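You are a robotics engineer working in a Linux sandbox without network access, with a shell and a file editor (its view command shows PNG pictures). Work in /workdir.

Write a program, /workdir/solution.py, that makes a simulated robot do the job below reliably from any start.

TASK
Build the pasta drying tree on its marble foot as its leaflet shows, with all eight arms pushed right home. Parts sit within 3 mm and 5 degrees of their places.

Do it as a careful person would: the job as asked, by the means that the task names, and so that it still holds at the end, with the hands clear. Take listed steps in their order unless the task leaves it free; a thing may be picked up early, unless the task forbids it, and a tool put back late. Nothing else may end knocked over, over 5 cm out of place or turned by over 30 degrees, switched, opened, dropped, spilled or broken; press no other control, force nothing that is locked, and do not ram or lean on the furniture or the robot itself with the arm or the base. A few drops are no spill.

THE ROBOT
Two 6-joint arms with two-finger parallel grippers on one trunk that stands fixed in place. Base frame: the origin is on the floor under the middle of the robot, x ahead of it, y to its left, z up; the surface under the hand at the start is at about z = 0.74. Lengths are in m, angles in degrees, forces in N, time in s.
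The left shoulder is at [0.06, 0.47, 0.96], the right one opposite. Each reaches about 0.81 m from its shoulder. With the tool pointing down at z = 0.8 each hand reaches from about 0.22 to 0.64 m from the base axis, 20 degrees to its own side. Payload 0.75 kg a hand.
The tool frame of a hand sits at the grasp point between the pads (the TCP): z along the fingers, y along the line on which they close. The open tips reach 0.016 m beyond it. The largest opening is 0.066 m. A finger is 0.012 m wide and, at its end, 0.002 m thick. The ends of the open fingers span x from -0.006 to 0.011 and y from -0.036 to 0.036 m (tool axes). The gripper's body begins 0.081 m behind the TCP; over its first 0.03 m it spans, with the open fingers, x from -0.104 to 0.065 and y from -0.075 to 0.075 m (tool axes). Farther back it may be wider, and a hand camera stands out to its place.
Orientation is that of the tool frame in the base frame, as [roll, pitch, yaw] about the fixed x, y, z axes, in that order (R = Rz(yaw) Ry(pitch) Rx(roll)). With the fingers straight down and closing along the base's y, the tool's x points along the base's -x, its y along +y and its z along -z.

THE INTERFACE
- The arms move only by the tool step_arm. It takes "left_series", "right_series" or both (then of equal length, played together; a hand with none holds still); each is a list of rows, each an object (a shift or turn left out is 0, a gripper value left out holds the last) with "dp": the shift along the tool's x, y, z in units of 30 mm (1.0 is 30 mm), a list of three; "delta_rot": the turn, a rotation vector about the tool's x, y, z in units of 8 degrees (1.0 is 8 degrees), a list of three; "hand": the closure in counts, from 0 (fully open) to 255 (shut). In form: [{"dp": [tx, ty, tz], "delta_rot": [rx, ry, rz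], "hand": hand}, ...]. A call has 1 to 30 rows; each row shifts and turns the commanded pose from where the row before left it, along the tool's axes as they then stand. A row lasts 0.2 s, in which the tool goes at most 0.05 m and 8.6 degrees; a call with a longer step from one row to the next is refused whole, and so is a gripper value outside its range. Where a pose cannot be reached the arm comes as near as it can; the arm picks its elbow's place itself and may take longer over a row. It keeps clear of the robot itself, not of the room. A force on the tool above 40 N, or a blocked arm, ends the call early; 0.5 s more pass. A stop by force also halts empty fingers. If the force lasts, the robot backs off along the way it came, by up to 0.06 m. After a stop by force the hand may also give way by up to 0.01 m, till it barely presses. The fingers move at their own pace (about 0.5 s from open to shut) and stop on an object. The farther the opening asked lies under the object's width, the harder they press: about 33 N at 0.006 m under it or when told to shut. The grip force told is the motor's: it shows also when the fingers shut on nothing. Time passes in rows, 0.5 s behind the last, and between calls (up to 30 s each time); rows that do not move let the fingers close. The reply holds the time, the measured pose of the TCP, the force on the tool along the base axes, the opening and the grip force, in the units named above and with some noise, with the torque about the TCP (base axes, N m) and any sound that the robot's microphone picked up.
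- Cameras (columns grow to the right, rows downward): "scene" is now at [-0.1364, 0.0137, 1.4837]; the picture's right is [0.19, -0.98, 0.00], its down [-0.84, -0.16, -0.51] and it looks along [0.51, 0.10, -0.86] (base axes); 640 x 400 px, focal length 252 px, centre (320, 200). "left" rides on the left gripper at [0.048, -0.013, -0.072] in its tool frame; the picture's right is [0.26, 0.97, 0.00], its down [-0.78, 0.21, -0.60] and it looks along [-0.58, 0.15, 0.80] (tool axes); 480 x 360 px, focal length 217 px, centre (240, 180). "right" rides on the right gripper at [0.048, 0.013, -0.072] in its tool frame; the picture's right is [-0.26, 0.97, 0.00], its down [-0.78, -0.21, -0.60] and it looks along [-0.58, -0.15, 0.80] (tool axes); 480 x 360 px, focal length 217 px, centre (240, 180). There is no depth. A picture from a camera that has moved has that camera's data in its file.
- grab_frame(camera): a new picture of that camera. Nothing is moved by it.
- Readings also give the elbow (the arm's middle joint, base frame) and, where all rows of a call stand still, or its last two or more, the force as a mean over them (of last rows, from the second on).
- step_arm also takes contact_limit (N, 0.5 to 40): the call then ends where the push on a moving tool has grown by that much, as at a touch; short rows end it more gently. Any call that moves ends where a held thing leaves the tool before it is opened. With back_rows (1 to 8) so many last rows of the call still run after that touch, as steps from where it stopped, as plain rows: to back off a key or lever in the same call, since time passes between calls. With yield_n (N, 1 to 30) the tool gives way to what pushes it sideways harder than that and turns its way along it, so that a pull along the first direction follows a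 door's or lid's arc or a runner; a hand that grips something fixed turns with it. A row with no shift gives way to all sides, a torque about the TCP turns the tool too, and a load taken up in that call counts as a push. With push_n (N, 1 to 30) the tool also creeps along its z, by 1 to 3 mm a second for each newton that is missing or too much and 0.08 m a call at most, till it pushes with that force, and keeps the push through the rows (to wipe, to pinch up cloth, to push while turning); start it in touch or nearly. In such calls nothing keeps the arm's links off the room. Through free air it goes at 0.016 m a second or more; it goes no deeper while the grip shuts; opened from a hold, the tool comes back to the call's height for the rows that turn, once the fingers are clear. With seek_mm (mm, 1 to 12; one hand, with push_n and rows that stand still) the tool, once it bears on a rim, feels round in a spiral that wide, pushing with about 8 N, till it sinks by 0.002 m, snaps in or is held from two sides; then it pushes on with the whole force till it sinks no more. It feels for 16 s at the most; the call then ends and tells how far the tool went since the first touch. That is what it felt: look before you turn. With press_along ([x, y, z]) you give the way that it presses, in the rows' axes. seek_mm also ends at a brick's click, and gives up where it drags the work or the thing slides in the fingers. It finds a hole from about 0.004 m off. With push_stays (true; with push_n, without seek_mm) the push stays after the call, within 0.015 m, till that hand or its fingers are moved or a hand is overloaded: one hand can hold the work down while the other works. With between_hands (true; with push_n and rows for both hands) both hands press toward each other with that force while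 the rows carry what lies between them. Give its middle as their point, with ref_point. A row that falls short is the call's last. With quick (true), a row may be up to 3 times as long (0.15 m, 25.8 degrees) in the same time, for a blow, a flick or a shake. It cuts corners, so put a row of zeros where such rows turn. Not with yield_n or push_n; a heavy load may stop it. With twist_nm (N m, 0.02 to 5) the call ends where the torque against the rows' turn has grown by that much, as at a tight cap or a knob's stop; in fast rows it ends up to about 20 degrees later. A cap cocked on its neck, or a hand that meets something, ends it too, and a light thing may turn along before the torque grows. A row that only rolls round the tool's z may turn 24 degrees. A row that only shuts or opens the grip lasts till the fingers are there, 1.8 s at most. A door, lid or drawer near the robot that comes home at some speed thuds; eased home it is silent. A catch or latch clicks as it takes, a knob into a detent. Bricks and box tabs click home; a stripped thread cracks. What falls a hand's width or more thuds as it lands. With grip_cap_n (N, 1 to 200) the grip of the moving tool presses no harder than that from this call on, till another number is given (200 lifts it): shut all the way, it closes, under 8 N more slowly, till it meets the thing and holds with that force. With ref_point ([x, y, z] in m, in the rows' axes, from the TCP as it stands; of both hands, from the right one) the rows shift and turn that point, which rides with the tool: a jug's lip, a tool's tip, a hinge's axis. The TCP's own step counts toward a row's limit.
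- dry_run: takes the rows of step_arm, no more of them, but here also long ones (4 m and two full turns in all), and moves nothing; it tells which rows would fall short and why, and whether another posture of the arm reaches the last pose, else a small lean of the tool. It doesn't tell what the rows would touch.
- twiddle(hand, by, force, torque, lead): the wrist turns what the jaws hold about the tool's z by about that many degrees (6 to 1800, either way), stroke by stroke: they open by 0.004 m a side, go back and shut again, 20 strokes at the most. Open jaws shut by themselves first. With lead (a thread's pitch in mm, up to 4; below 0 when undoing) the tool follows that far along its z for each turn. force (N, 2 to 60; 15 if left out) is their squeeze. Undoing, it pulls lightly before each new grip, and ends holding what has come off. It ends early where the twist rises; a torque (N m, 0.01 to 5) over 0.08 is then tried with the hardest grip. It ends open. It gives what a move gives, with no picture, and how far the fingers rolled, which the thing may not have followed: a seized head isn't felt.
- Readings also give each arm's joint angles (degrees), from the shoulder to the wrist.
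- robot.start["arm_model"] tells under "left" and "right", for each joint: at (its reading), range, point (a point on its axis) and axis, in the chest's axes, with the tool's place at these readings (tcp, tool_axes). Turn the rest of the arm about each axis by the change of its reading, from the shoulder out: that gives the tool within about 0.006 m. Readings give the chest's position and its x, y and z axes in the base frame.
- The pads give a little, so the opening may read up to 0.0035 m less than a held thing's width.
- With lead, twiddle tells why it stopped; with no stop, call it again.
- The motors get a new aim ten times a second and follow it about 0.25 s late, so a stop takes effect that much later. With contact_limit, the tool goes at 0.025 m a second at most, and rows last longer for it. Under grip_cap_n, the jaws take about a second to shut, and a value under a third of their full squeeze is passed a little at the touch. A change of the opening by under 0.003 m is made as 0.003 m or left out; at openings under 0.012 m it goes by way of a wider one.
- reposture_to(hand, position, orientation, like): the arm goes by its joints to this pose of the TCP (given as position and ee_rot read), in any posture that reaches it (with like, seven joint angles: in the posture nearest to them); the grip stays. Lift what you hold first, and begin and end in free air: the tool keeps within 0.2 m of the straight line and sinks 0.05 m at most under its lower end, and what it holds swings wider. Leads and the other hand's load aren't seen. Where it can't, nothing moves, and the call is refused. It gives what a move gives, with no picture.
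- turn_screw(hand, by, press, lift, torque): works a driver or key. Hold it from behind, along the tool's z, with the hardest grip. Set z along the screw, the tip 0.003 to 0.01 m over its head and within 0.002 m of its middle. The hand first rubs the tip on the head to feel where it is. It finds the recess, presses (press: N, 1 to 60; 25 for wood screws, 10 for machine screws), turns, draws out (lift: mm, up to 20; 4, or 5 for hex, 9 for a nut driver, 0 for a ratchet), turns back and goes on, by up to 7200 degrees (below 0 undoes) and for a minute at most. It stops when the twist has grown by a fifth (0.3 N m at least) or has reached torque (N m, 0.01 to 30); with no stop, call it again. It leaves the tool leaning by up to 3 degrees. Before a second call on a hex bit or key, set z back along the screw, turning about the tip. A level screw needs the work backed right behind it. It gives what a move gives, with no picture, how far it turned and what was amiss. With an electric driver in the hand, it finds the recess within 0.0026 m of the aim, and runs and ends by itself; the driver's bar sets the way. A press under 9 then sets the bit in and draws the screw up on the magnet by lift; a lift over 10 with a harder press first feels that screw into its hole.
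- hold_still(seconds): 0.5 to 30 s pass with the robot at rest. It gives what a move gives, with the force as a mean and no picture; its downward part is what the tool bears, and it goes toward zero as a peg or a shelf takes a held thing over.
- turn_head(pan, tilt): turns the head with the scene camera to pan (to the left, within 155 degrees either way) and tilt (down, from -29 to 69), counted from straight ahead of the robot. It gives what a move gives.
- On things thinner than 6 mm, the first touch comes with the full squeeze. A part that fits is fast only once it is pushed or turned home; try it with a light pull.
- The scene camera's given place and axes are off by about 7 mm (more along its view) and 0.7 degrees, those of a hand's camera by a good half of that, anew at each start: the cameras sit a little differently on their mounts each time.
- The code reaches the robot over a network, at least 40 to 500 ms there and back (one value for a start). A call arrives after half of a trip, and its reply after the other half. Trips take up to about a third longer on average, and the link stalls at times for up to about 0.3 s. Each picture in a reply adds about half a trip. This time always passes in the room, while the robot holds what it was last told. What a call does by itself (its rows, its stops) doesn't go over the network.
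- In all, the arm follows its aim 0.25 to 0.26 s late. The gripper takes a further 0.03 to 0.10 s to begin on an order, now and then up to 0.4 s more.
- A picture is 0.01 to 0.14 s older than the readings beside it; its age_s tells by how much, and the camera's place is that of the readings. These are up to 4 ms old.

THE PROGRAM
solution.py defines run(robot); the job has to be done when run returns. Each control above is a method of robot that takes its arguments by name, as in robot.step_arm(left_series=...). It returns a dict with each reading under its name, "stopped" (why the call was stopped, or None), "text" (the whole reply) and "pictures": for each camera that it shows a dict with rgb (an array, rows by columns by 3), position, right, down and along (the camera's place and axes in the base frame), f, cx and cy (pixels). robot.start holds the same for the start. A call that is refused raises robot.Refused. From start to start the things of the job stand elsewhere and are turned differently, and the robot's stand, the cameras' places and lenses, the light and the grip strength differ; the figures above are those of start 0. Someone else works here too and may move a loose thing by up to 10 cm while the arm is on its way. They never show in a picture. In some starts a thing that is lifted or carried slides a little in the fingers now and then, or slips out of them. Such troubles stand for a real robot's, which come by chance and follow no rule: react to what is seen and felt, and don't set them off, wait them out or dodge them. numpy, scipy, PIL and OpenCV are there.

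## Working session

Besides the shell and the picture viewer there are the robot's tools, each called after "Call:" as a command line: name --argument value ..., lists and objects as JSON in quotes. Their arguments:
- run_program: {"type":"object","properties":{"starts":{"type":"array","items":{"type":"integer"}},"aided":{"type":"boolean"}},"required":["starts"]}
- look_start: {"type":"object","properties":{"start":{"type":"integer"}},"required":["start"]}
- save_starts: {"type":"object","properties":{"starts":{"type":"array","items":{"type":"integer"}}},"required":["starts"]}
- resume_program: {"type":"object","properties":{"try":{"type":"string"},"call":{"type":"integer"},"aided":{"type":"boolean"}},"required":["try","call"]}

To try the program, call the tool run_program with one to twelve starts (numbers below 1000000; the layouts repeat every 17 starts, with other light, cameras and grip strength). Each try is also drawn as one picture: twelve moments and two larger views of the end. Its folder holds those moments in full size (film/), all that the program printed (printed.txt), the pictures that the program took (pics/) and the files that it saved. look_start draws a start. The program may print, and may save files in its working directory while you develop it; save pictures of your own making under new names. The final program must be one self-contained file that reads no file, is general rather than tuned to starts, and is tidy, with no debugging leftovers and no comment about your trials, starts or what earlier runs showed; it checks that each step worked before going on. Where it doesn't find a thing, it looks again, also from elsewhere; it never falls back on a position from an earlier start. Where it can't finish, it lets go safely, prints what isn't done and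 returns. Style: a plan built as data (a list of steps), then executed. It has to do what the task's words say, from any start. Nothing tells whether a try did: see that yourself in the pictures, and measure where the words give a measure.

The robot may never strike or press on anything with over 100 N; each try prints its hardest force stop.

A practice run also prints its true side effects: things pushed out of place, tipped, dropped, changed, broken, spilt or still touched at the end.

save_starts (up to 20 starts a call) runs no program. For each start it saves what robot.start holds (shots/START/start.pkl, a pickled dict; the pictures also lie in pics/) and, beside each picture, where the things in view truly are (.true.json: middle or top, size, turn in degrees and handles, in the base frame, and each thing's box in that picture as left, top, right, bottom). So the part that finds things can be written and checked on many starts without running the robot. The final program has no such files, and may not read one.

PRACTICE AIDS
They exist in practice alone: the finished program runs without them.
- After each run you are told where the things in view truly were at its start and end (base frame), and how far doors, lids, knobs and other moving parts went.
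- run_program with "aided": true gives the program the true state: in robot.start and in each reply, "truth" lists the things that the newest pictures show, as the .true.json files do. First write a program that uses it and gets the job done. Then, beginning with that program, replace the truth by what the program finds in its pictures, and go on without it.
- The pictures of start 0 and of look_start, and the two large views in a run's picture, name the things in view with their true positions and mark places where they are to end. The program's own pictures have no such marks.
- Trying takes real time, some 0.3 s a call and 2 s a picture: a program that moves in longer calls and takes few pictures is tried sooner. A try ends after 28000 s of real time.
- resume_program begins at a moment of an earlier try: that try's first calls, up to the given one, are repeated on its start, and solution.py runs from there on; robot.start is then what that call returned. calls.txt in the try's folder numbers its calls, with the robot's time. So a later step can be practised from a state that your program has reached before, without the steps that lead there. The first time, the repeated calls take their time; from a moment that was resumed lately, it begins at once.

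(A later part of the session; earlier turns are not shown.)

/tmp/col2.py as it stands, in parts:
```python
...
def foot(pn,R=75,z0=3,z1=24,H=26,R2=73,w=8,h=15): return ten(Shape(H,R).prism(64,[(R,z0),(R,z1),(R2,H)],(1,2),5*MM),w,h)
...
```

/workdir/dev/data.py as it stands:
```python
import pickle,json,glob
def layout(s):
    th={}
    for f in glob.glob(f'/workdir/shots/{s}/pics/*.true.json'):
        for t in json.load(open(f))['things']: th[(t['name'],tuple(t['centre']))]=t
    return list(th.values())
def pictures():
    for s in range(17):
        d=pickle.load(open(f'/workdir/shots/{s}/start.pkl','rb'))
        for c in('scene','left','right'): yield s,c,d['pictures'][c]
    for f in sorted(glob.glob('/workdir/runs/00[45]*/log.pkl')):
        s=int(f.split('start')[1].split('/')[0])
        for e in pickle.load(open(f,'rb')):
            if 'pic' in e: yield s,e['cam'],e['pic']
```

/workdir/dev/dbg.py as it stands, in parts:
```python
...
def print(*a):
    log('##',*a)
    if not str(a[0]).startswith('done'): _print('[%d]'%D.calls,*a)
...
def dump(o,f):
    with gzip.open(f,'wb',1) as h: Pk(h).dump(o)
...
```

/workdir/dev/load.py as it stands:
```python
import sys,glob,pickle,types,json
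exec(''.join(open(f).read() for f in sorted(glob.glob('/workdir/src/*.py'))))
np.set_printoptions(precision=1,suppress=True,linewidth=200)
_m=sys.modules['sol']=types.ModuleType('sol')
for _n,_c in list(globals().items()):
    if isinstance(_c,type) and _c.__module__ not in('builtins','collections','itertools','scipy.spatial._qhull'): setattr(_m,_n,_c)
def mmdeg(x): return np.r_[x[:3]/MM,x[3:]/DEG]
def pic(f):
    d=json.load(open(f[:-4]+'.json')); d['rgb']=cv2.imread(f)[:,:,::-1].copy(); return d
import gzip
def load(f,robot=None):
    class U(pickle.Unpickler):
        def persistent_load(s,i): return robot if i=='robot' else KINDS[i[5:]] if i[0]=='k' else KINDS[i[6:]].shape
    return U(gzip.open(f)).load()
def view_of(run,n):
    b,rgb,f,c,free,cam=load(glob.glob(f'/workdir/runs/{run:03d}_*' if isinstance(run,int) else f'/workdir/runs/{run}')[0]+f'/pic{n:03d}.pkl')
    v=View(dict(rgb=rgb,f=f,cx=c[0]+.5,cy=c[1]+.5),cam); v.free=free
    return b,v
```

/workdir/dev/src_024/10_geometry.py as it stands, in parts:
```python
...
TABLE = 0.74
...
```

Call:
save_starts --starts '[159,160,161,162,163,164,165,166,167,168,169,170,171,172,173,174,175,176,177,178]'

```text
shots/159: start.pkl, pics/000_scene.true.json, pics/000_right.true.json, pics/000_left.true.json
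shots/160: start.pkl, pics/000_scene.true.json, pics/000_right.true.json, pics/000_left.true.json
shots/161: start.pkl, pics/000_scene.true.json, pics/000_right.true.json, pics/000_left.true.json
shots/162: start.pkl, pics/000_scene.true.json, pics/000_right.true.json, pics/000_left.true.json
shots/163: start.pkl, pics/000_scene.true.json, pics/000_right.true.json, pics/000_left.true.json
shots/164: start.pkl, pics/000_scene.true.json, pics/000_right.true.json, pics/000_left.true.json
shots/165: start.pkl, pics/000_scene.true.json, pics/000_right.true.json, pics/000_left.true.json
shots/166: start.pkl, pics/000_scene.true.json, pics/000_right.true.json, pics/000_left.true.json
shots/167: start.pkl, pics/000_scene.true.json, pics/000_right.true.json, pics/000_left.true.json
shots/168: start.pkl, pics/000_scene.true.json, pics/000_right.true.json, pics/000_left.true.json
shots/169: start.pkl, pics/000_scene.true.json, pics/000_right.true.json, pics/000_left.true.json
shots/170: start.pkl, pics/000_scene.true.json, pics/000_right.true.json, pics/000_left.true.json
shots/171: start.pkl, pics/000_scene.true.json, pics/000_right.true.json, pics/000_left.true.json
shots/172: start.pkl, pics/000_scene.true.json, pics/000_right.true.json, pics/000_left.true.json
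shots/173: start.pkl, pics/000_scene.true.json, pics/000_right.true.json, pics/000_left.true.json
shots/174: start.pkl, pics/000_scene.true.json, pics/000_right.true.json, pics/000_left.true.json
shots/175: start.pkl, pics/000_scene.true.json, pics/000_right.true.json, pics/000_left.true.json
shots/176: start.pkl, pics/000_scene.true.json, pics/000_right.true.json, pics/000_left.true.json
shots/177: start.pkl, pics/000_scene.true.json, pics/000_right.true.json, pics/000_left.true.json
shots/178: start.pkl, pics/000_scene.true.json, pics/000_right.true.json, pics/000_left.true.json
```

Call:
save_starts --starts '[179,180,181,182,183,184,185,186,187,188,189,190,191,192,193,194,195,196,197,198]'

```text
shots/179: start.pkl, pics/000_scene.true.json, pics/000_right.true.json, pics/000_left.true.json
shots/180: start.pkl, pics/000_scene.true.json, pics/000_right.true.json, pics/000_left.true.json
shots/181: start.pkl, pics/000_scene.true.json, pics/000_right.true.json, pics/000_left.true.json
shots/182: start.pkl, pics/000_scene.true.json, pics/000_right.true.json, pics/000_left.true.json
shots/183: start.pkl, pics/000_scene.true.json, pics/000_right.true.json, pics/000_left.true.json
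shots/184: start.pkl, pics/000_scene.true.json, pics/000_right.true.json, pics/000_left.true.json
shots/185: start.pkl, pics/000_scene.true.json, pics/000_right.true.json, pics/000_left.true.json
shots/186: start.pkl, pics/000_scene.true.json, pics/000_right.true.json, pics/000_left.true.json
shots/187: start.pkl, pics/000_scene.true.json, pics/000_right.true.json, pics/000_left.true.json
shots/188: start.pkl, pics/000_scene.true.json, pics/000_right.true.json, pics/000_left.true.json
shots/189: start.pkl, pics/000_scene.true.json, pics/000_right.true.json, pics/000_left.true.json
shots/190: start.pkl, pics/000_scene.true.json, pics/000_right.true.json, pics/000_left.true.json
shots/191: start.pkl, pics/000_scene.true.json, pics/000_right.true.json, pics/000_left.true.json
shots/192: start.pkl, pics/000_scene.true.json, pics/000_right.true.json, pics/000_left.true.json
shots/193: start.pkl, pics/000_scene.true.json, pics/000_right.true.json, pics/000_left.true.json
shots/194: start.pkl, pics/000_scene.true.json, pics/000_right.true.json, pics/000_left.true.json
shots/195: start.pkl, pics/000_scene.true.json, pics/000_right.true.json, pics/000_left.true.json
shots/196: start.pkl, pics/000_scene.true.json, pics/000_right.true.json, pics/000_left.true.json
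shots/197: start.pkl, pics/000_scene.true.json, pics/000_right.true.json, pics/000_left.true.json
shots/198: start.pkl, pics/000_scene.true.json, pics/000_right.true.json, pics/000_left.true.json
```

```bash
cd /workdir; cat > /tmp/expo.py <<'E'
exec(open('/workdir/dev/load.py').read())
from data import layout
rows=[]
for s in [*range(17),65,*range(100,199)]:
    d=pickle.load(open(f'/workdir/shots/{s}/start.pkl','rb'))
    L=layout(s); foot=[t for t in L if t['name']=='marble foot']
    if not foot: continue
    fx,fy=foot[0]['centre'][:2]
    for c in ('scene','left','right'):
        p=d['pictures'][c]; R=np.c_[p['right'],p['down'],p['along']]
        g=np.array([[fx+a,fy+b,TABLE] for a in np.arange(-0.08,0.1,0.01) for b in np.arange(-0.15,0.3,0.01) if np.hypot(a,b)>0.1])
        q=(g-p['position'])@R; px=(q[:,:2]/q[:,2:]*p['f']+[p['cx'],p['cy']]).astype(int); h,w=p['rgb'].shape[:2]
        ok=(px>=0).all(1)&(px<[w,h]).all(1)&(q[:,2]>0); v=p['rgb'][px[ok,1],px[ok,0]].astype(float)
        v=v[v[:,1]>=v[:,0]-2]; v=v[v[:,1]>0.6*np.percentile(v[:,1],90)] if len(v) else v
        if len(v)>20: rows.append((s,c,*np.median(v,0)))
pickle.dump(rows,open('/tmp/expo.pkl','wb'))
for c in ('scene','left','right'):
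    r=sorted([x for x in rows if x[1]==c],key=lambda x:x[3]); g=np.array([x[3] for x in r])
    print(c,len(r),np.percentile(g,[0,5,25,50,75,90,95,100])); print('  dark',[(x[0],*map(int,x[2:])) for x in r[:4]]); print('  bright',[(x[0],*map(int,x[2:])) for x in r[-9:]])
    r.sort(key=lambda x:x[2]/x[4]); print('  blue',[(x[0],*map(int,x[2:])) for x in r[:3]],'red',[(x[0],*map(int,x[2:])) for x in r[-3:]])
E
cd dev; python /tmp/expo.py 2>&1 || PYTHONPATH=/workdir/dev python /tmp/expo.py
```

```text
Traceback (most recent call last):
  File "/tmp/expo.py", line 2, in <module>
    from data import layout
ModuleNotFoundError: No module named 'data'Traceback (most recent call last):
  File "/tmp/expo.py", line 1, in <module>
    exec(open('/workdir/dev/load.py').read())
    ~~~~^^^^^^^^^^^^^^^^^^^^^^^^^^^^^^^^^^^^^
  File "<string>", line 2, in <module>
  File "<string>", line 4, in <module>
ModuleNotFoundError: No module named 'cv2'
```

```bash
cd /workdir; echo $PYTHONPATH; sed -i '1a sys.path.insert(0,"/workdir/dev")' /tmp/expo.py; python /tmp/expo.py
```

```text
scene 117 [141. 165. 187. 195. 205. 215. 220. 232.]
  dark [(163, 125, 141, 118), (154, 141, 153, 133), (125, 132, 159, 153), (175, 135, 163, 143)]
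  bright [(160, 193, 218, 205), (172, 205, 219, 186), (133, 194, 220, 209), (168, 181, 220, 198), (187, 197, 221, 202), (129, 210, 227, 209), (119, 197, 229, 218), (158, 207, 230, 216), (121, 202, 232, 225)]
  blue [(104, 133, 165, 157), (182, 156, 193, 183), (167, 153, 187, 180)] red [(154, 141, 153, 133), (143, 173, 189, 161), (172, 205, 219, 186)]
left 113 [156.  174.6 188.  198.  208.  217.8 226.  255. ]
  dark [(177, 133, 156, 137), (164, 133, 160, 152), (176, 139, 164, 147), (162, 158, 173, 159)]
  bright [(7, 193, 224, 206), (179, 196, 224, 206), (129, 203, 226, 214), (191, 199, 226, 208), (16, 204, 231, 211), (147, 204, 234, 220), (133, 204, 237, 222), (65, 254, 255, 254), (142, 238, 255, 255)]
  blue [(198, 158, 203, 207), (150, 150, 190, 180), (105, 143, 175, 168)] red [(103, 167, 186, 159), (169, 179, 196, 169), (156, 160, 174, 148)]
right 112 [ 25.  165.6 183.  194.  208.  221.8 224.9 236. ]
  dark [(197, 26, 25, 22), (4, 117, 144, 133), (123, 135, 159, 141), (175, 133, 159, 139)]
  bright [(184, 201, 223, 207), (185, 194, 224, 208), (146, 207, 224, 203), (110, 187, 225, 206), (150, 190, 227, 218), (143, 204, 233, 202), (14, 208, 234, 216), (109, 213, 236, 210), (129, 214, 236, 221)]
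  blue [(142, 150, 198, 197), (145, 142, 190, 182), (164, 151, 189, 186)] red [(65, 197, 207, 177), (8, 164, 173, 145), (197, 26, 25, 22)]
```

```bash
cd /workdir && wc -l src/* && cat src/10_geometry.py src/20_shapes.py src/30_view.py
```

```text
  127 src/10_geometry.py
  164 src/20_shapes.py
  151 src/30_view.py
  232 src/40_belief.py
  253 src/45_sight.py
  168 src/50_arm.py
   91 src/55_space.py
  177 src/60_cell.py
  211 src/70_hands.py
  300 src/75_build.py
   56 src/80_plan.py
 1930 total
from collections import Counter, namedtuple
from itertools import combinations, product

import cv2
import numpy as np
from scipy.sparse.csgraph import dijkstra
from scipy.spatial import ConvexHull

MM = 0.001
DEG = np.pi / 180
TABLE = 0.74
UP = np.array([0.0, 0.0, 1.0])


class Trouble(Exception):
    """A step did not work out."""


# ---------------------------------------------------------------- geometry

def unit(v):
    return v / (np.linalg.norm(v, axis=-1, keepdims=True) + 1e-15)


def spin(vector):
    """Rotation matrix of a rotation vector."""
    return cv2.Rodrigues(np.asarray(vector, float))[0]


def spin_of(R):
    """Rotation vector of a rotation matrix."""
    half = np.array([R[2, 1] - R[1, 2], R[0, 2] - R[2, 0], R[1, 0] - R[0, 1]]) / 2
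    return half if np.trace(R) > 2.9999 else cv2.Rodrigues(np.ascontiguousarray(R))[0].ravel()


def about_x(degrees):
    return spin([degrees * DEG, 0, 0])


def about_y(degrees):
    return spin([0, degrees * DEG, 0])


def about_z(degrees):
    return spin([0, 0, degrees * DEG])


def frame(R=np.eye(3), p=(0, 0, 0)):
    T = np.eye(4)
    T[:3, :3], T[:3, 3] = R, p
    return T


def shift(*p):
    return frame(p=np.ravel(p))


def inverse(T):
    return frame(T[:3, :3].T, -T[:3, :3].T @ T[:3, 3])


def carry(T, points):
    return np.asarray(points) @ T[:3, :3].T + T[:3, 3]


def nudge(T, twist):
    """T shifted, and turned about its own origin, along its parent's axes."""
    return frame(spin(twist[3:]) @ T[:3, :3], T[:3, 3] + twist[:3])


def gap(A, B):
    """The twist that nudges B into A."""
    return np.r_[A[:3, 3] - B[:3, 3], spin_of(A[:3, :3] @ B[:3, :3].T)]


def spatial(R, origin):
    """Maps a twist about origin, in the axes R, to one about the world's origin."""
    return np.block([[R, np.cross(origin, R.T).T], [np.zeros((3, 3)), R]])


def spread(mm, degrees):
    """Covariance of a pose with these deviations in place and turn."""
    return np.diag(np.r_[np.ones(3) * mm * MM, np.ones(3) * degrees * DEG] ** 2)


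def ramp(x, zero, one):
    return np.clip((x - zero) / (one - zero), 0, 1)


def heading(v):
    return np.arctan2(v[1], v[0]) / DEG


def level(degrees):
    return np.array([np.cos(degrees * DEG), np.sin(degrees * DEG), 0])


def wrap(degrees, period=360):
    return (degrees + period / 2) % period - period / 2


def slope_of(T):
    """The angle between a frame's z axis and its parent's."""
    return np.arccos(np.clip(T[2, 2], -1, 1)) / DEG


def pointing(p, azimuth, tilt):
    """Tool pose at p whose fingers close level and lean from straight down toward azimuth."""
    return frame(about_z(azimuth) @ about_y(-tilt) @ np.diag([-1.0, 1, -1]), p)


def from_segment(points, a, b):
    """Distance of points from the line segment between a and b."""
    along = np.clip((points - a) @ (b - a) / max((b - a) @ (b - a), 1e-12), 0, 1)
    return np.linalg.norm(points - a - np.multiply.outer(along, b - a), axis=-1)


def cuboid(*spans):
    return np.array(list(product(*spans))) * MM


def skin(hulls, pitch=7 * MM):
    """Points along the edges of convex hulls."""
    points = [np.linspace(hull[a], hull[b], int(np.linalg.norm(hull[a] - hull[b]) / pitch) + 2) for hull in hulls
              for a, b in {pair for face in ConvexHull(hull).simplices for pair in combinations(sorted(face), 2)}]
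    points = np.vstack([*hulls, *points])
    return points[np.unique(np.round(points / pitch), axis=0, return_index=True)[1]]


# ------------------------------------------------------------------ shapes

class Shape:
    """Convex solids about a z axis, with points along their edges."""

    def __init__(self, height, radius):
        self.height, self.radius = height * MM, radius * MM
        self.rows, self.solids, self.hulls, self.ball = [], [], [], None

    def edge(self, a, b, face1, face2, soft=False, pitch=2 * MM, margin=MM):
        """A soft edge shows only where it is part of the outline."""
        length = np.linalg.norm(b - a)
        count = max(1, round((length - 2 * margin) / pitch))
        for k in range(count):
            t = (margin + (length - 2 * margin) * (k + 0.5) / count) / length
            self.rows.append(np.r_[a + (b - a) * t, (b - a) / length, face1, face2, soft])

    def solid(self, normals, corners):
        self.solids.append((normals, (corners @ normals.T).max(0)))
        self.hulls.append(corners)

    def prism(self, sides, profile, soft=(), pitch=2 * MM):
        """profile lists (radius, z) in mm from the bottom up; many sides make it round."""
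        profile = np.array(profile) * MM
        angle = 2 * np.pi * np.arange(sides) / sides
        corner = np.c_[np.cos(angle + np.pi / sides), np.sin(angle + np.pi / sides)]
        corner /= np.cos(np.pi / sides) if sides <= 8 else 1
        rings = [np.c_[r * corner, np.full(sides, z)] for r, z in profile]
        walls = [unit(np.c_[dz * np.cos(angle), dz * np.sin(angle), np.full(sides, -dr)])
                 for dr, dz in np.diff(profile, axis=0)]
        faces = [np.tile(-UP, (sides, 1)), *walls, np.tile(UP, (sides, 1))]
        for j, ring in enumerate(rings):
            for i in range(sides):
                self.edge(ring[i - 1], ring[i], faces[j][i], faces[j + 1][i], j in soft, min(pitch, self.radius / 7),
                          MM if sides <= 8 else 0)
                if j < len(walls) and profile[j + 1, 1] - profile[j, 1] > 3 * MM:
                    self.edge(ring[i], rings[j + 1][i], walls[j][i], walls[j][(i + 1) % sides],
                              sides > 8, pitch)
        self.solid(np.vstack([*walls, UP, -UP]), np.vstack(rings))
        return self

    def tenon(self):
        z = self.height / MM
        return self.prism(4, [(8, z), (8, z + 13.5), (6.5, z + 15)], soft=(2,))

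    def holes(self, first):
        for out in (level(first + 90 * k) for k in range(4)):
            side = np.cross(UP, out)
            for a in np.arange(16) * np.pi / 8:
                point = out * self.radius + UP * HOLE_Z + HOLE_R * (np.cos(a) * side + np.sin(a) * UP)
                self.rows.append(np.r_[point, np.cos(a) * UP - np.sin(a) * side, out, out, False])
        return self

    def sphere(self, z, radius):
        self.ball = (UP * z, radius)
        k = np.arange(60) + 0.5
        rise, angle = 1 - k / 30, np.pi * (1 + 5 ** 0.5) * k
        normals = np.c_[np.sqrt(1 - rise ** 2)[:, None] * np.c_[np.cos(angle), np.sin(angle)], rise]
        self.solid(normals, UP * z + normals * radius * 0.97)
        return self

    def hides(self, eye, points, grow=0.0):
        """Which points lie behind this shape as seen from eye."""
        rays, hidden = points - eye, np.zeros(len(points), bool)
        for normals, offsets in self.solids:
            rate = rays @ normals.T
            t = (offsets + grow - normals @ eye) / np.where(abs(rate) < 1e-12, 1e-12, rate)
            enter = np.where(rate < 0, t, 0).max(1).clip(0)
            leave = np.where(rate >= 0, t, 1).min(1).clip(None, 1)
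            hidden |= (leave - enter) * np.linalg.norm(rays, axis=1) > 1.2 * MM
        return hidden

    def filling(self, grow):
        """Points spread over the shape's main body, grown or shrunk by this much."""
        corners = np.vstack(self.hulls if self.ball else self.hulls[:1])
        heights = np.linspace(corners[:, 2].min() - grow, corners[:, 2].max() + grow, 5 + int(self.height / 0.015))
        return np.array([level(45 * k) * (self.radius + grow) + UP * z for z in heights for k in range(8)])

    def outline(self, eye):
        """The edge points that show from eye, thinned where edges run toward it, and the edges' directions."""
        rows = self.rows = np.asarray(self.rows)
        sight = unit(eye - rows[:, :3])
        a, b = (sight * rows[:, 6:9]).sum(1), (sight * rows[:, 9:12]).sum(1)
        shown = np.where(rows[:, 12] > 0, a * b < 0, np.maximum(a, b) > 0.04)
        across = np.sqrt(abs(1 - (sight * rows[:, 3:6]).sum(1) ** 2))
        rows = rows[shown & (across > 0.75 * (np.arange(len(rows)) * 0.618 % 1)), :6]
        if self.ball:
            centre, radius = self.ball
            toward, ratio = unit(eye - centre), radius / np.linalg.norm(eye - centre)
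            u = unit(np.cross(toward, [0.01, 0, 1]))
            angle = np.arange(48)[:, None] * np.pi / 24
            out = np.cos(angle) * u + np.sin(angle) * np.cross(toward, u)
            rim = centre + radius * (toward * ratio + out * np.sqrt(1 - ratio ** 2))
            rows = np.vstack([rows, np.c_[rim, np.cross(toward, out)]])
        rows = rows[~self.hides(eye, rows[:, :3], -0.1 * MM)] if self.solids else rows
        return rows[:, :3], rows[:, 3:]


def block(sides, radius, height):
    return Shape(height, radius).prism(sides, [(radius, 0), (radius, height)])


HOLE_Z, HOLE_R, HOLE_DEPTH = 25 * MM, 6.1 * MM, 22 * MM
HALF_ARM = 75 * MM
TENON = 15 * MM
PLAY = 2.0  # degrees that a part can turn either way on its tenon
DROOP = 1.7  # degrees that an arm sinks in its hole


def turns(*degrees):
    return [frame(about_z(turn)) for turn in degrees]


# rests: the tilts at which it can lie on a table; likenesses: other poses in which it looks much the same;
# grip: the height and the width at which it is gripped; first_hole: a hub's holes, in degrees from its tenon's faces
Kind = namedtuple("Kind", "shape colour rests likenesses grip first_hole", defaults=(None,))
KINDS = {
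    "foot": Kind(Shape(26, 75).prism(64, [(75, 3), (75, 24), (73, 26)], (1, 2), 5 * MM).tenon(), "white", [0],
                 turns(*range(-40, 50, 8)), (41, 16)),
    "column": Kind(block(4, 17, 130).tenon(), "wood", [0, 90], [], (65, 34)),
    "dark hub": Kind(block(8, 28, 36).tenon().holes(45), "brown", [0, 90, 145, 180], turns(45), (24, 56), 45),
    "spacer": Kind(block(4, 17, 40).tenon(), "wood", [0, 90, 180], [], (25, 34)),
    "teal hub": Kind(block(8, 28, 36).tenon().holes(0), "teal", [0, 90, 145, 180], turns(45), (24, 56), 0),
    "finial": Kind(block(4, 17, 20).sphere(35 * MM, 18 * MM), "yellow", [0, 88], [], (16, 34)),
    "arm": Kind(Shape(150, 5).prism(20, [(3.6, -75), (5.1, -73.5), (5.1, 73.5), (3.6, 75)], (0, 1, 2, 3)), "wood",
                [90], [shift(0, 0, slide * MM) for slide in range(-21, 22, 3)], (0, 10)),
}
RACK_HEIGHT = 21 * MM
RACK_BLOCKS = [cuboid((-50, 50), (-135, 135), (-50, 6)), cuboid((-50, -41), (-135, 135), (-50, 21)),
               cuboid((41, 50), (-135, 135), (-50, 21))]
LYING = frame(about_y(90))
PAD = shift(-2 * MM, 0, 10 * MM)  # the middle of the finger pads, in the tool frame
APPROACH, LIFT = 75 * MM, 30 * MM  # the straight ways in to a grasp and up from it

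# A finger in the tool frame (mm, y outward from its pad): its hulls, and the edges that its camera sees.
FINGER_HULLS = [
    np.array([[-3.3, 0, 17], [5, 0, 17], [6, 2.3, 17], [-3.3, 2.3, 17], [-26.5, 6.5, -49], [-26, 28, -49],
              [17.5, 6.2, -39.5], [17, 24.7, -34.7]]) * MM,
    np.array([[x, y, z] for x, z in ((-27, -49), (-27, -70), (18, -39), (24, -43), (27.5, -49), (27, -70))
              for y in (2.5 - z / 10, 31)]) * MM]
FINGER_EDGES = np.array([
    [[6.37, 2.32, 17.16], [17.01, 24.63, -34.67]], [[-3.08, 0.13, 16.7], [-26.54, 6.56, -49.13]],
    [[-3.08, 0.13, 16.7], [4.4, 0.08, 16.57]], [[0.22, 2.12, -0.85], [-19.35, 7.42, -55.51]],
    [[0.22, 2.12, -0.85], [9.1, 5.94, -42.89]]]) * MM


def both_fingers(points, width):
    return [(points + [0, width / 2, 0]) * [1, sign, 1] for sign in (1, -1)]


def finger_shape(width, edges=FINGER_EDGES):
    shape = Shape(0, 30)
    for a, b in np.concatenate(both_fingers(edges, width)):
        shape.edge(a, b, [1, 0, 0], [0, 0, -1], pitch=2.5 * MM, margin=2.5 * MM)
    return shape


def hand_hulls(width):
    finger = [np.vstack([FINGER_HULLS[0], cuboid((-6, 11), (0, 2), (16,))]), FINGER_HULLS[1]]
    return [side for hull in finger for side in both_fingers(hull, width)] + [
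        cuboid((-24, 24), (-75, 75), (-97, -66)), cuboid((24, 66), (-26, 26), (-95, -66)),
        cuboid((-106, -20), (-24, 24), (-135, -95)), cuboid((-35, 35), (-35, 35), (-235, -95))]


# ---------------------------------------------------------------- pictures

class Fit(namedtuple("Fit", "T share count information pull", defaults=(0.0, 0, None, None))):
    """A pose laid over a picture: of count visible edge points, this share was found in place."""

    @property
    def merit(self):
        return self.count * (self.share - 0.4)


class View:
    """A picture, with the means to lay shapes over its edges. Poses are in the camera's frame."""

    def __init__(self, picture, camera):
        self.rgb, self.f, self.camera = picture["rgb"], picture["f"], camera
        self.centre = np.array([picture["cx"], picture["cy"]]) - 0.5
        self.tones = cv2.GaussianBlur(self.rgb.astype(np.float32) + 40, (0, 0), 0.7)
        self.free = np.ones(self.rgb.shape[:2], bool)
        self.slopes = self.colours = None
        self.chance = 0.52  # the share of a shape's edges that may be found where it is not

    def against(self, backdrop):
        """Leaves only the edges that an earlier picture from the same place did not have."""
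        self.tones, self.chance = 150 * self.tones / backdrop.tones, 0.35
        return self

    def bears_out(self, fit, margin=0.0):
        return fit.count * (fit.share - self.chance) >= 7 and fit.share >= self.chance + margin

    def pixels(self, points):
        return points[..., :2] / np.maximum(points[..., 2:], 5 * MM) * self.f + self.centre

    def sample(self, image, pixels):
        """Values of image at pixels; 0 outside the picture."""
        at = np.round(pixels).astype(int)
        inside = ((at >= 3) & (at < np.array(self.free.shape[::-1]) - 3)).all(-1)
        return np.where(inside, image[at[..., 1] * inside, at[..., 0] * inside], 0)

    def on_plane(self, image, points):
        """Values of image at points given in the room."""
        return self.sample(image * self.free, self.pixels(carry(inverse(self.camera.world()), points)))

    def colour(self, name, table_points):
        """How much each pixel looks like this colour, judged against the table top's own."""
        if self.colours is None:
            logs = np.log(cv2.GaussianBlur(self.rgb.astype(np.float32), (0, 0), 0.7) + 10)
            tints = logs[..., 0] - logs[..., 1], logs[..., 2] - logs[..., 1], logs[..., 1]
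            seen = np.array([self.on_plane(tint, table_points) for tint in tints]).T
            seen = seen[(seen[:, 2] > 4.5) & (seen[:, 0] > -0.4)]
            if len(seen) > len(self.camera.tints):
                self.camera.tints = seen
            seen = self.camera.tints
            if len(seen) < 20:
                return np.zeros(self.free.shape)
            mint = np.median(seen[abs(seen[:, 0] - np.percentile(seen[:, 0], 20)) < 0.04], axis=0)
            red, blue, light = (tint - own for tint, own in zip(tints, mint))
            warm, yellow = ramp(red, 0.08, 0.16), -blue / np.maximum(red, 0.05)
            self.colours = {
                "table": ramp(np.maximum(abs(red), abs(blue)), 0.09, 0.05) * ramp(light, -1.1, -0.8),
                "white": ramp(abs(red - 0.14), 0.11, 0.07) * ramp(blue, -0.05, 0) * ramp(light, -0.7, -0.4),
                "wood": warm * ramp(abs(yellow - 1.15), 0.95, 0.65) * ramp(light, -1.3, -0.9),
                "yellow": ramp(yellow, 1.7, 2.2) * ramp(blue, -0.2, -0.35),
                "brown": warm * ramp(light, -0.15, -0.3) * np.maximum(ramp(yellow, 0.65, 0.4), ramp(light, -0.9, -1.2)),
                "teal": ramp(red, -0.12, -0.22)}
        return self.colours[name]

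    def cover(self, hulls, grow=0):
        """The part of the picture that these convex hulls fill."""
        mask = np.zeros(self.free.shape, np.uint8)
        for hull in hulls:
            if hull[:, 2].max() > 0.01:
                cv2.fillConvexPoly(mask, cv2.convexHull(np.round(self.pixels(hull)).astype(np.int32)), 1)
        return cv2.dilate(mask, cv2.getStructuringElement(cv2.MORPH_ELLIPSE, (2 * grow + 1,) * 2)) > 0

    def edges(self, shape, T, others=()):
        """The shape's visible edge points, their pixels and the edges' normals in the picture."""
        points, along = shape.outline(inverse(T)[:3, 3])
        points, along = carry(T, points), along @ T[:3, :3].T
        shown = (points[:, 2] > 0.02) & (self.sample(self.free, self.pixels(points)) > 0)
        for other, there in others:
            back = inverse(there)
            shown[shown] = ~other.hides(back[:3, 3], carry(back, points[shown]), 0.8 * MM)
        points, along = points[shown], along[shown]
        pixels = self.pixels(points)
        tangent = unit(self.pixels(points + 1e-4 * along) - pixels)
        return points, pixels, np.c_[-tangent[:, 1], tangent[:, 0]]

    def match(self, pixels, normals, reach):
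        """Offset and strength of the likeliest edge within reach of each pixel."""
        steps = np.arange(-reach - 1.5, reach + 1.51, 0.5)
        line = pixels[:, None] + steps[:, None] * normals[:, None]
        profile = 0
        for aside in (-1, 0, 1):
            at = (line + aside * normals[:, None, ::-1] * [1, -1]).astype(np.float32)
            profile += cv2.remap(self.tones, at, None, cv2.INTER_CUBIC, borderMode=cv2.BORDER_REPLICATE)
        profile *= 100 / profile.mean(1, keepdims=True)
        slope = np.linalg.norm(profile[:, 2:] - profile[:, :-2], axis=2)
        before, here, after = slope[:, :-2], slope[:, 1:-1], slope[:, 2:]
        offset = steps[2:-2] + 0.25 * np.clip((before - after) / np.minimum(before - 2 * here + after, -1e-6), -1, 1)
        strength = np.where((here >= before) & (here > after), here, 0)
        best = np.arange(len(pixels)), (np.sqrt(strength) * np.exp(-0.8 * (offset / reach) ** 2)).argmax(1)
        return offset[best], strength[best]

    def fit(self, shape, T, expected, doubt, others=(), reaches=(5, 4, 3, 2.5, 2, 2)):
        """Refines T against the edges, given the pose expected with the covariance doubt."""
        prior = np.linalg.inv(doubt)
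        for reach in reaches:
            points, pixels, normals = self.edges(shape, T, others)
            if len(points) < 12:
                return Fit(T)
            offset, strength = self.match(pixels, normals, reach)
            depth = points[:, 2:]
            rate = self.f * np.c_[normals / depth, -(normals * points[:, :2]).sum(1, keepdims=True) / depth ** 2]
            J = np.c_[rate, np.cross(points - T[:3, 3], rate)]
            trust = np.clip(strength / 12, 0, 1) * (strength > 2) / (0.3 * reach) ** 2
            step, pull = np.zeros(6), prior @ gap(expected, T)
            for width in (0.5, 0.5, 0.25, 0.25, 0.25):
                weight = trust / (1 + ((offset - J @ step) / (width * reach)) ** 2) ** 2
                information = J.T @ (J * weight[:, None])
                step = np.linalg.solve(information + prior, J.T @ (weight * offset) + pull)
            T = nudge(T, step)
        rest = offset - J @ step
        share = np.mean((abs(rest) < 0.8) & (strength > 3))
        return Fit(T, share, len(points), information, J.T @ (weight * rest))

    def search(self, shape, poses, span, others=()):
        """Slides each pose up to span pixels over the picture; returns them best first."""
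        if self.slopes is None:
            soft = cv2.GaussianBlur(np.log(self.tones) * 100, (0, 0), 0.8)
            dx, dy = cv2.Sobel(soft, -1, 1, 0) / 8, cv2.Sobel(soft, -1, 0, 1) / 8
            maps = []
            for c, s, _ in (level(22.5 * k).astype(np.float32) for k in range(8)):
                across = (np.linalg.norm(dx * c + dy * s, axis=2) - np.linalg.norm(dy * c - dx * s, axis=2)).clip(0)
                across = np.where(self.free, across / (across + 5), 0.15).astype(np.float32)
                maps.append(cv2.GaussianBlur(cv2.dilate(across, np.ones((3, 3))), (0, 0), 1))
            self.slopes = np.pad(maps, ((0, 0), (60, 60), (60, 60)))
        span, found = int(min(span, 60)), []
        for T in poses:
            points, pixels, normals = self.edges(shape, T, others)
            if len(points) < 12:
                continue
            kinds = np.round(np.arctan2(normals[:, 1], normals[:, 0]) * 8 / np.pi).astype(int) % 8
            score = sum(self.slopes[kind, y - span:y + span + 1, x - span:x + span + 1]
                        for kind, (x, y) in zip(kinds, np.round(pixels).astype(int) + 60)) / (len(points) + 15)
            down, right = np.array(np.unravel_index(score.argmax(), score.shape)) - span
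            ray = points.mean(0) / points[:, 2].mean()
            swing = np.cross(unit(ray), unit(ray + np.array([right, down, 0]) / self.f))
            found.append((score.max(), frame(spin(swing)) @ T))
        return [T for _, T in sorted(found, key=lambda entry: -entry[0])]
```

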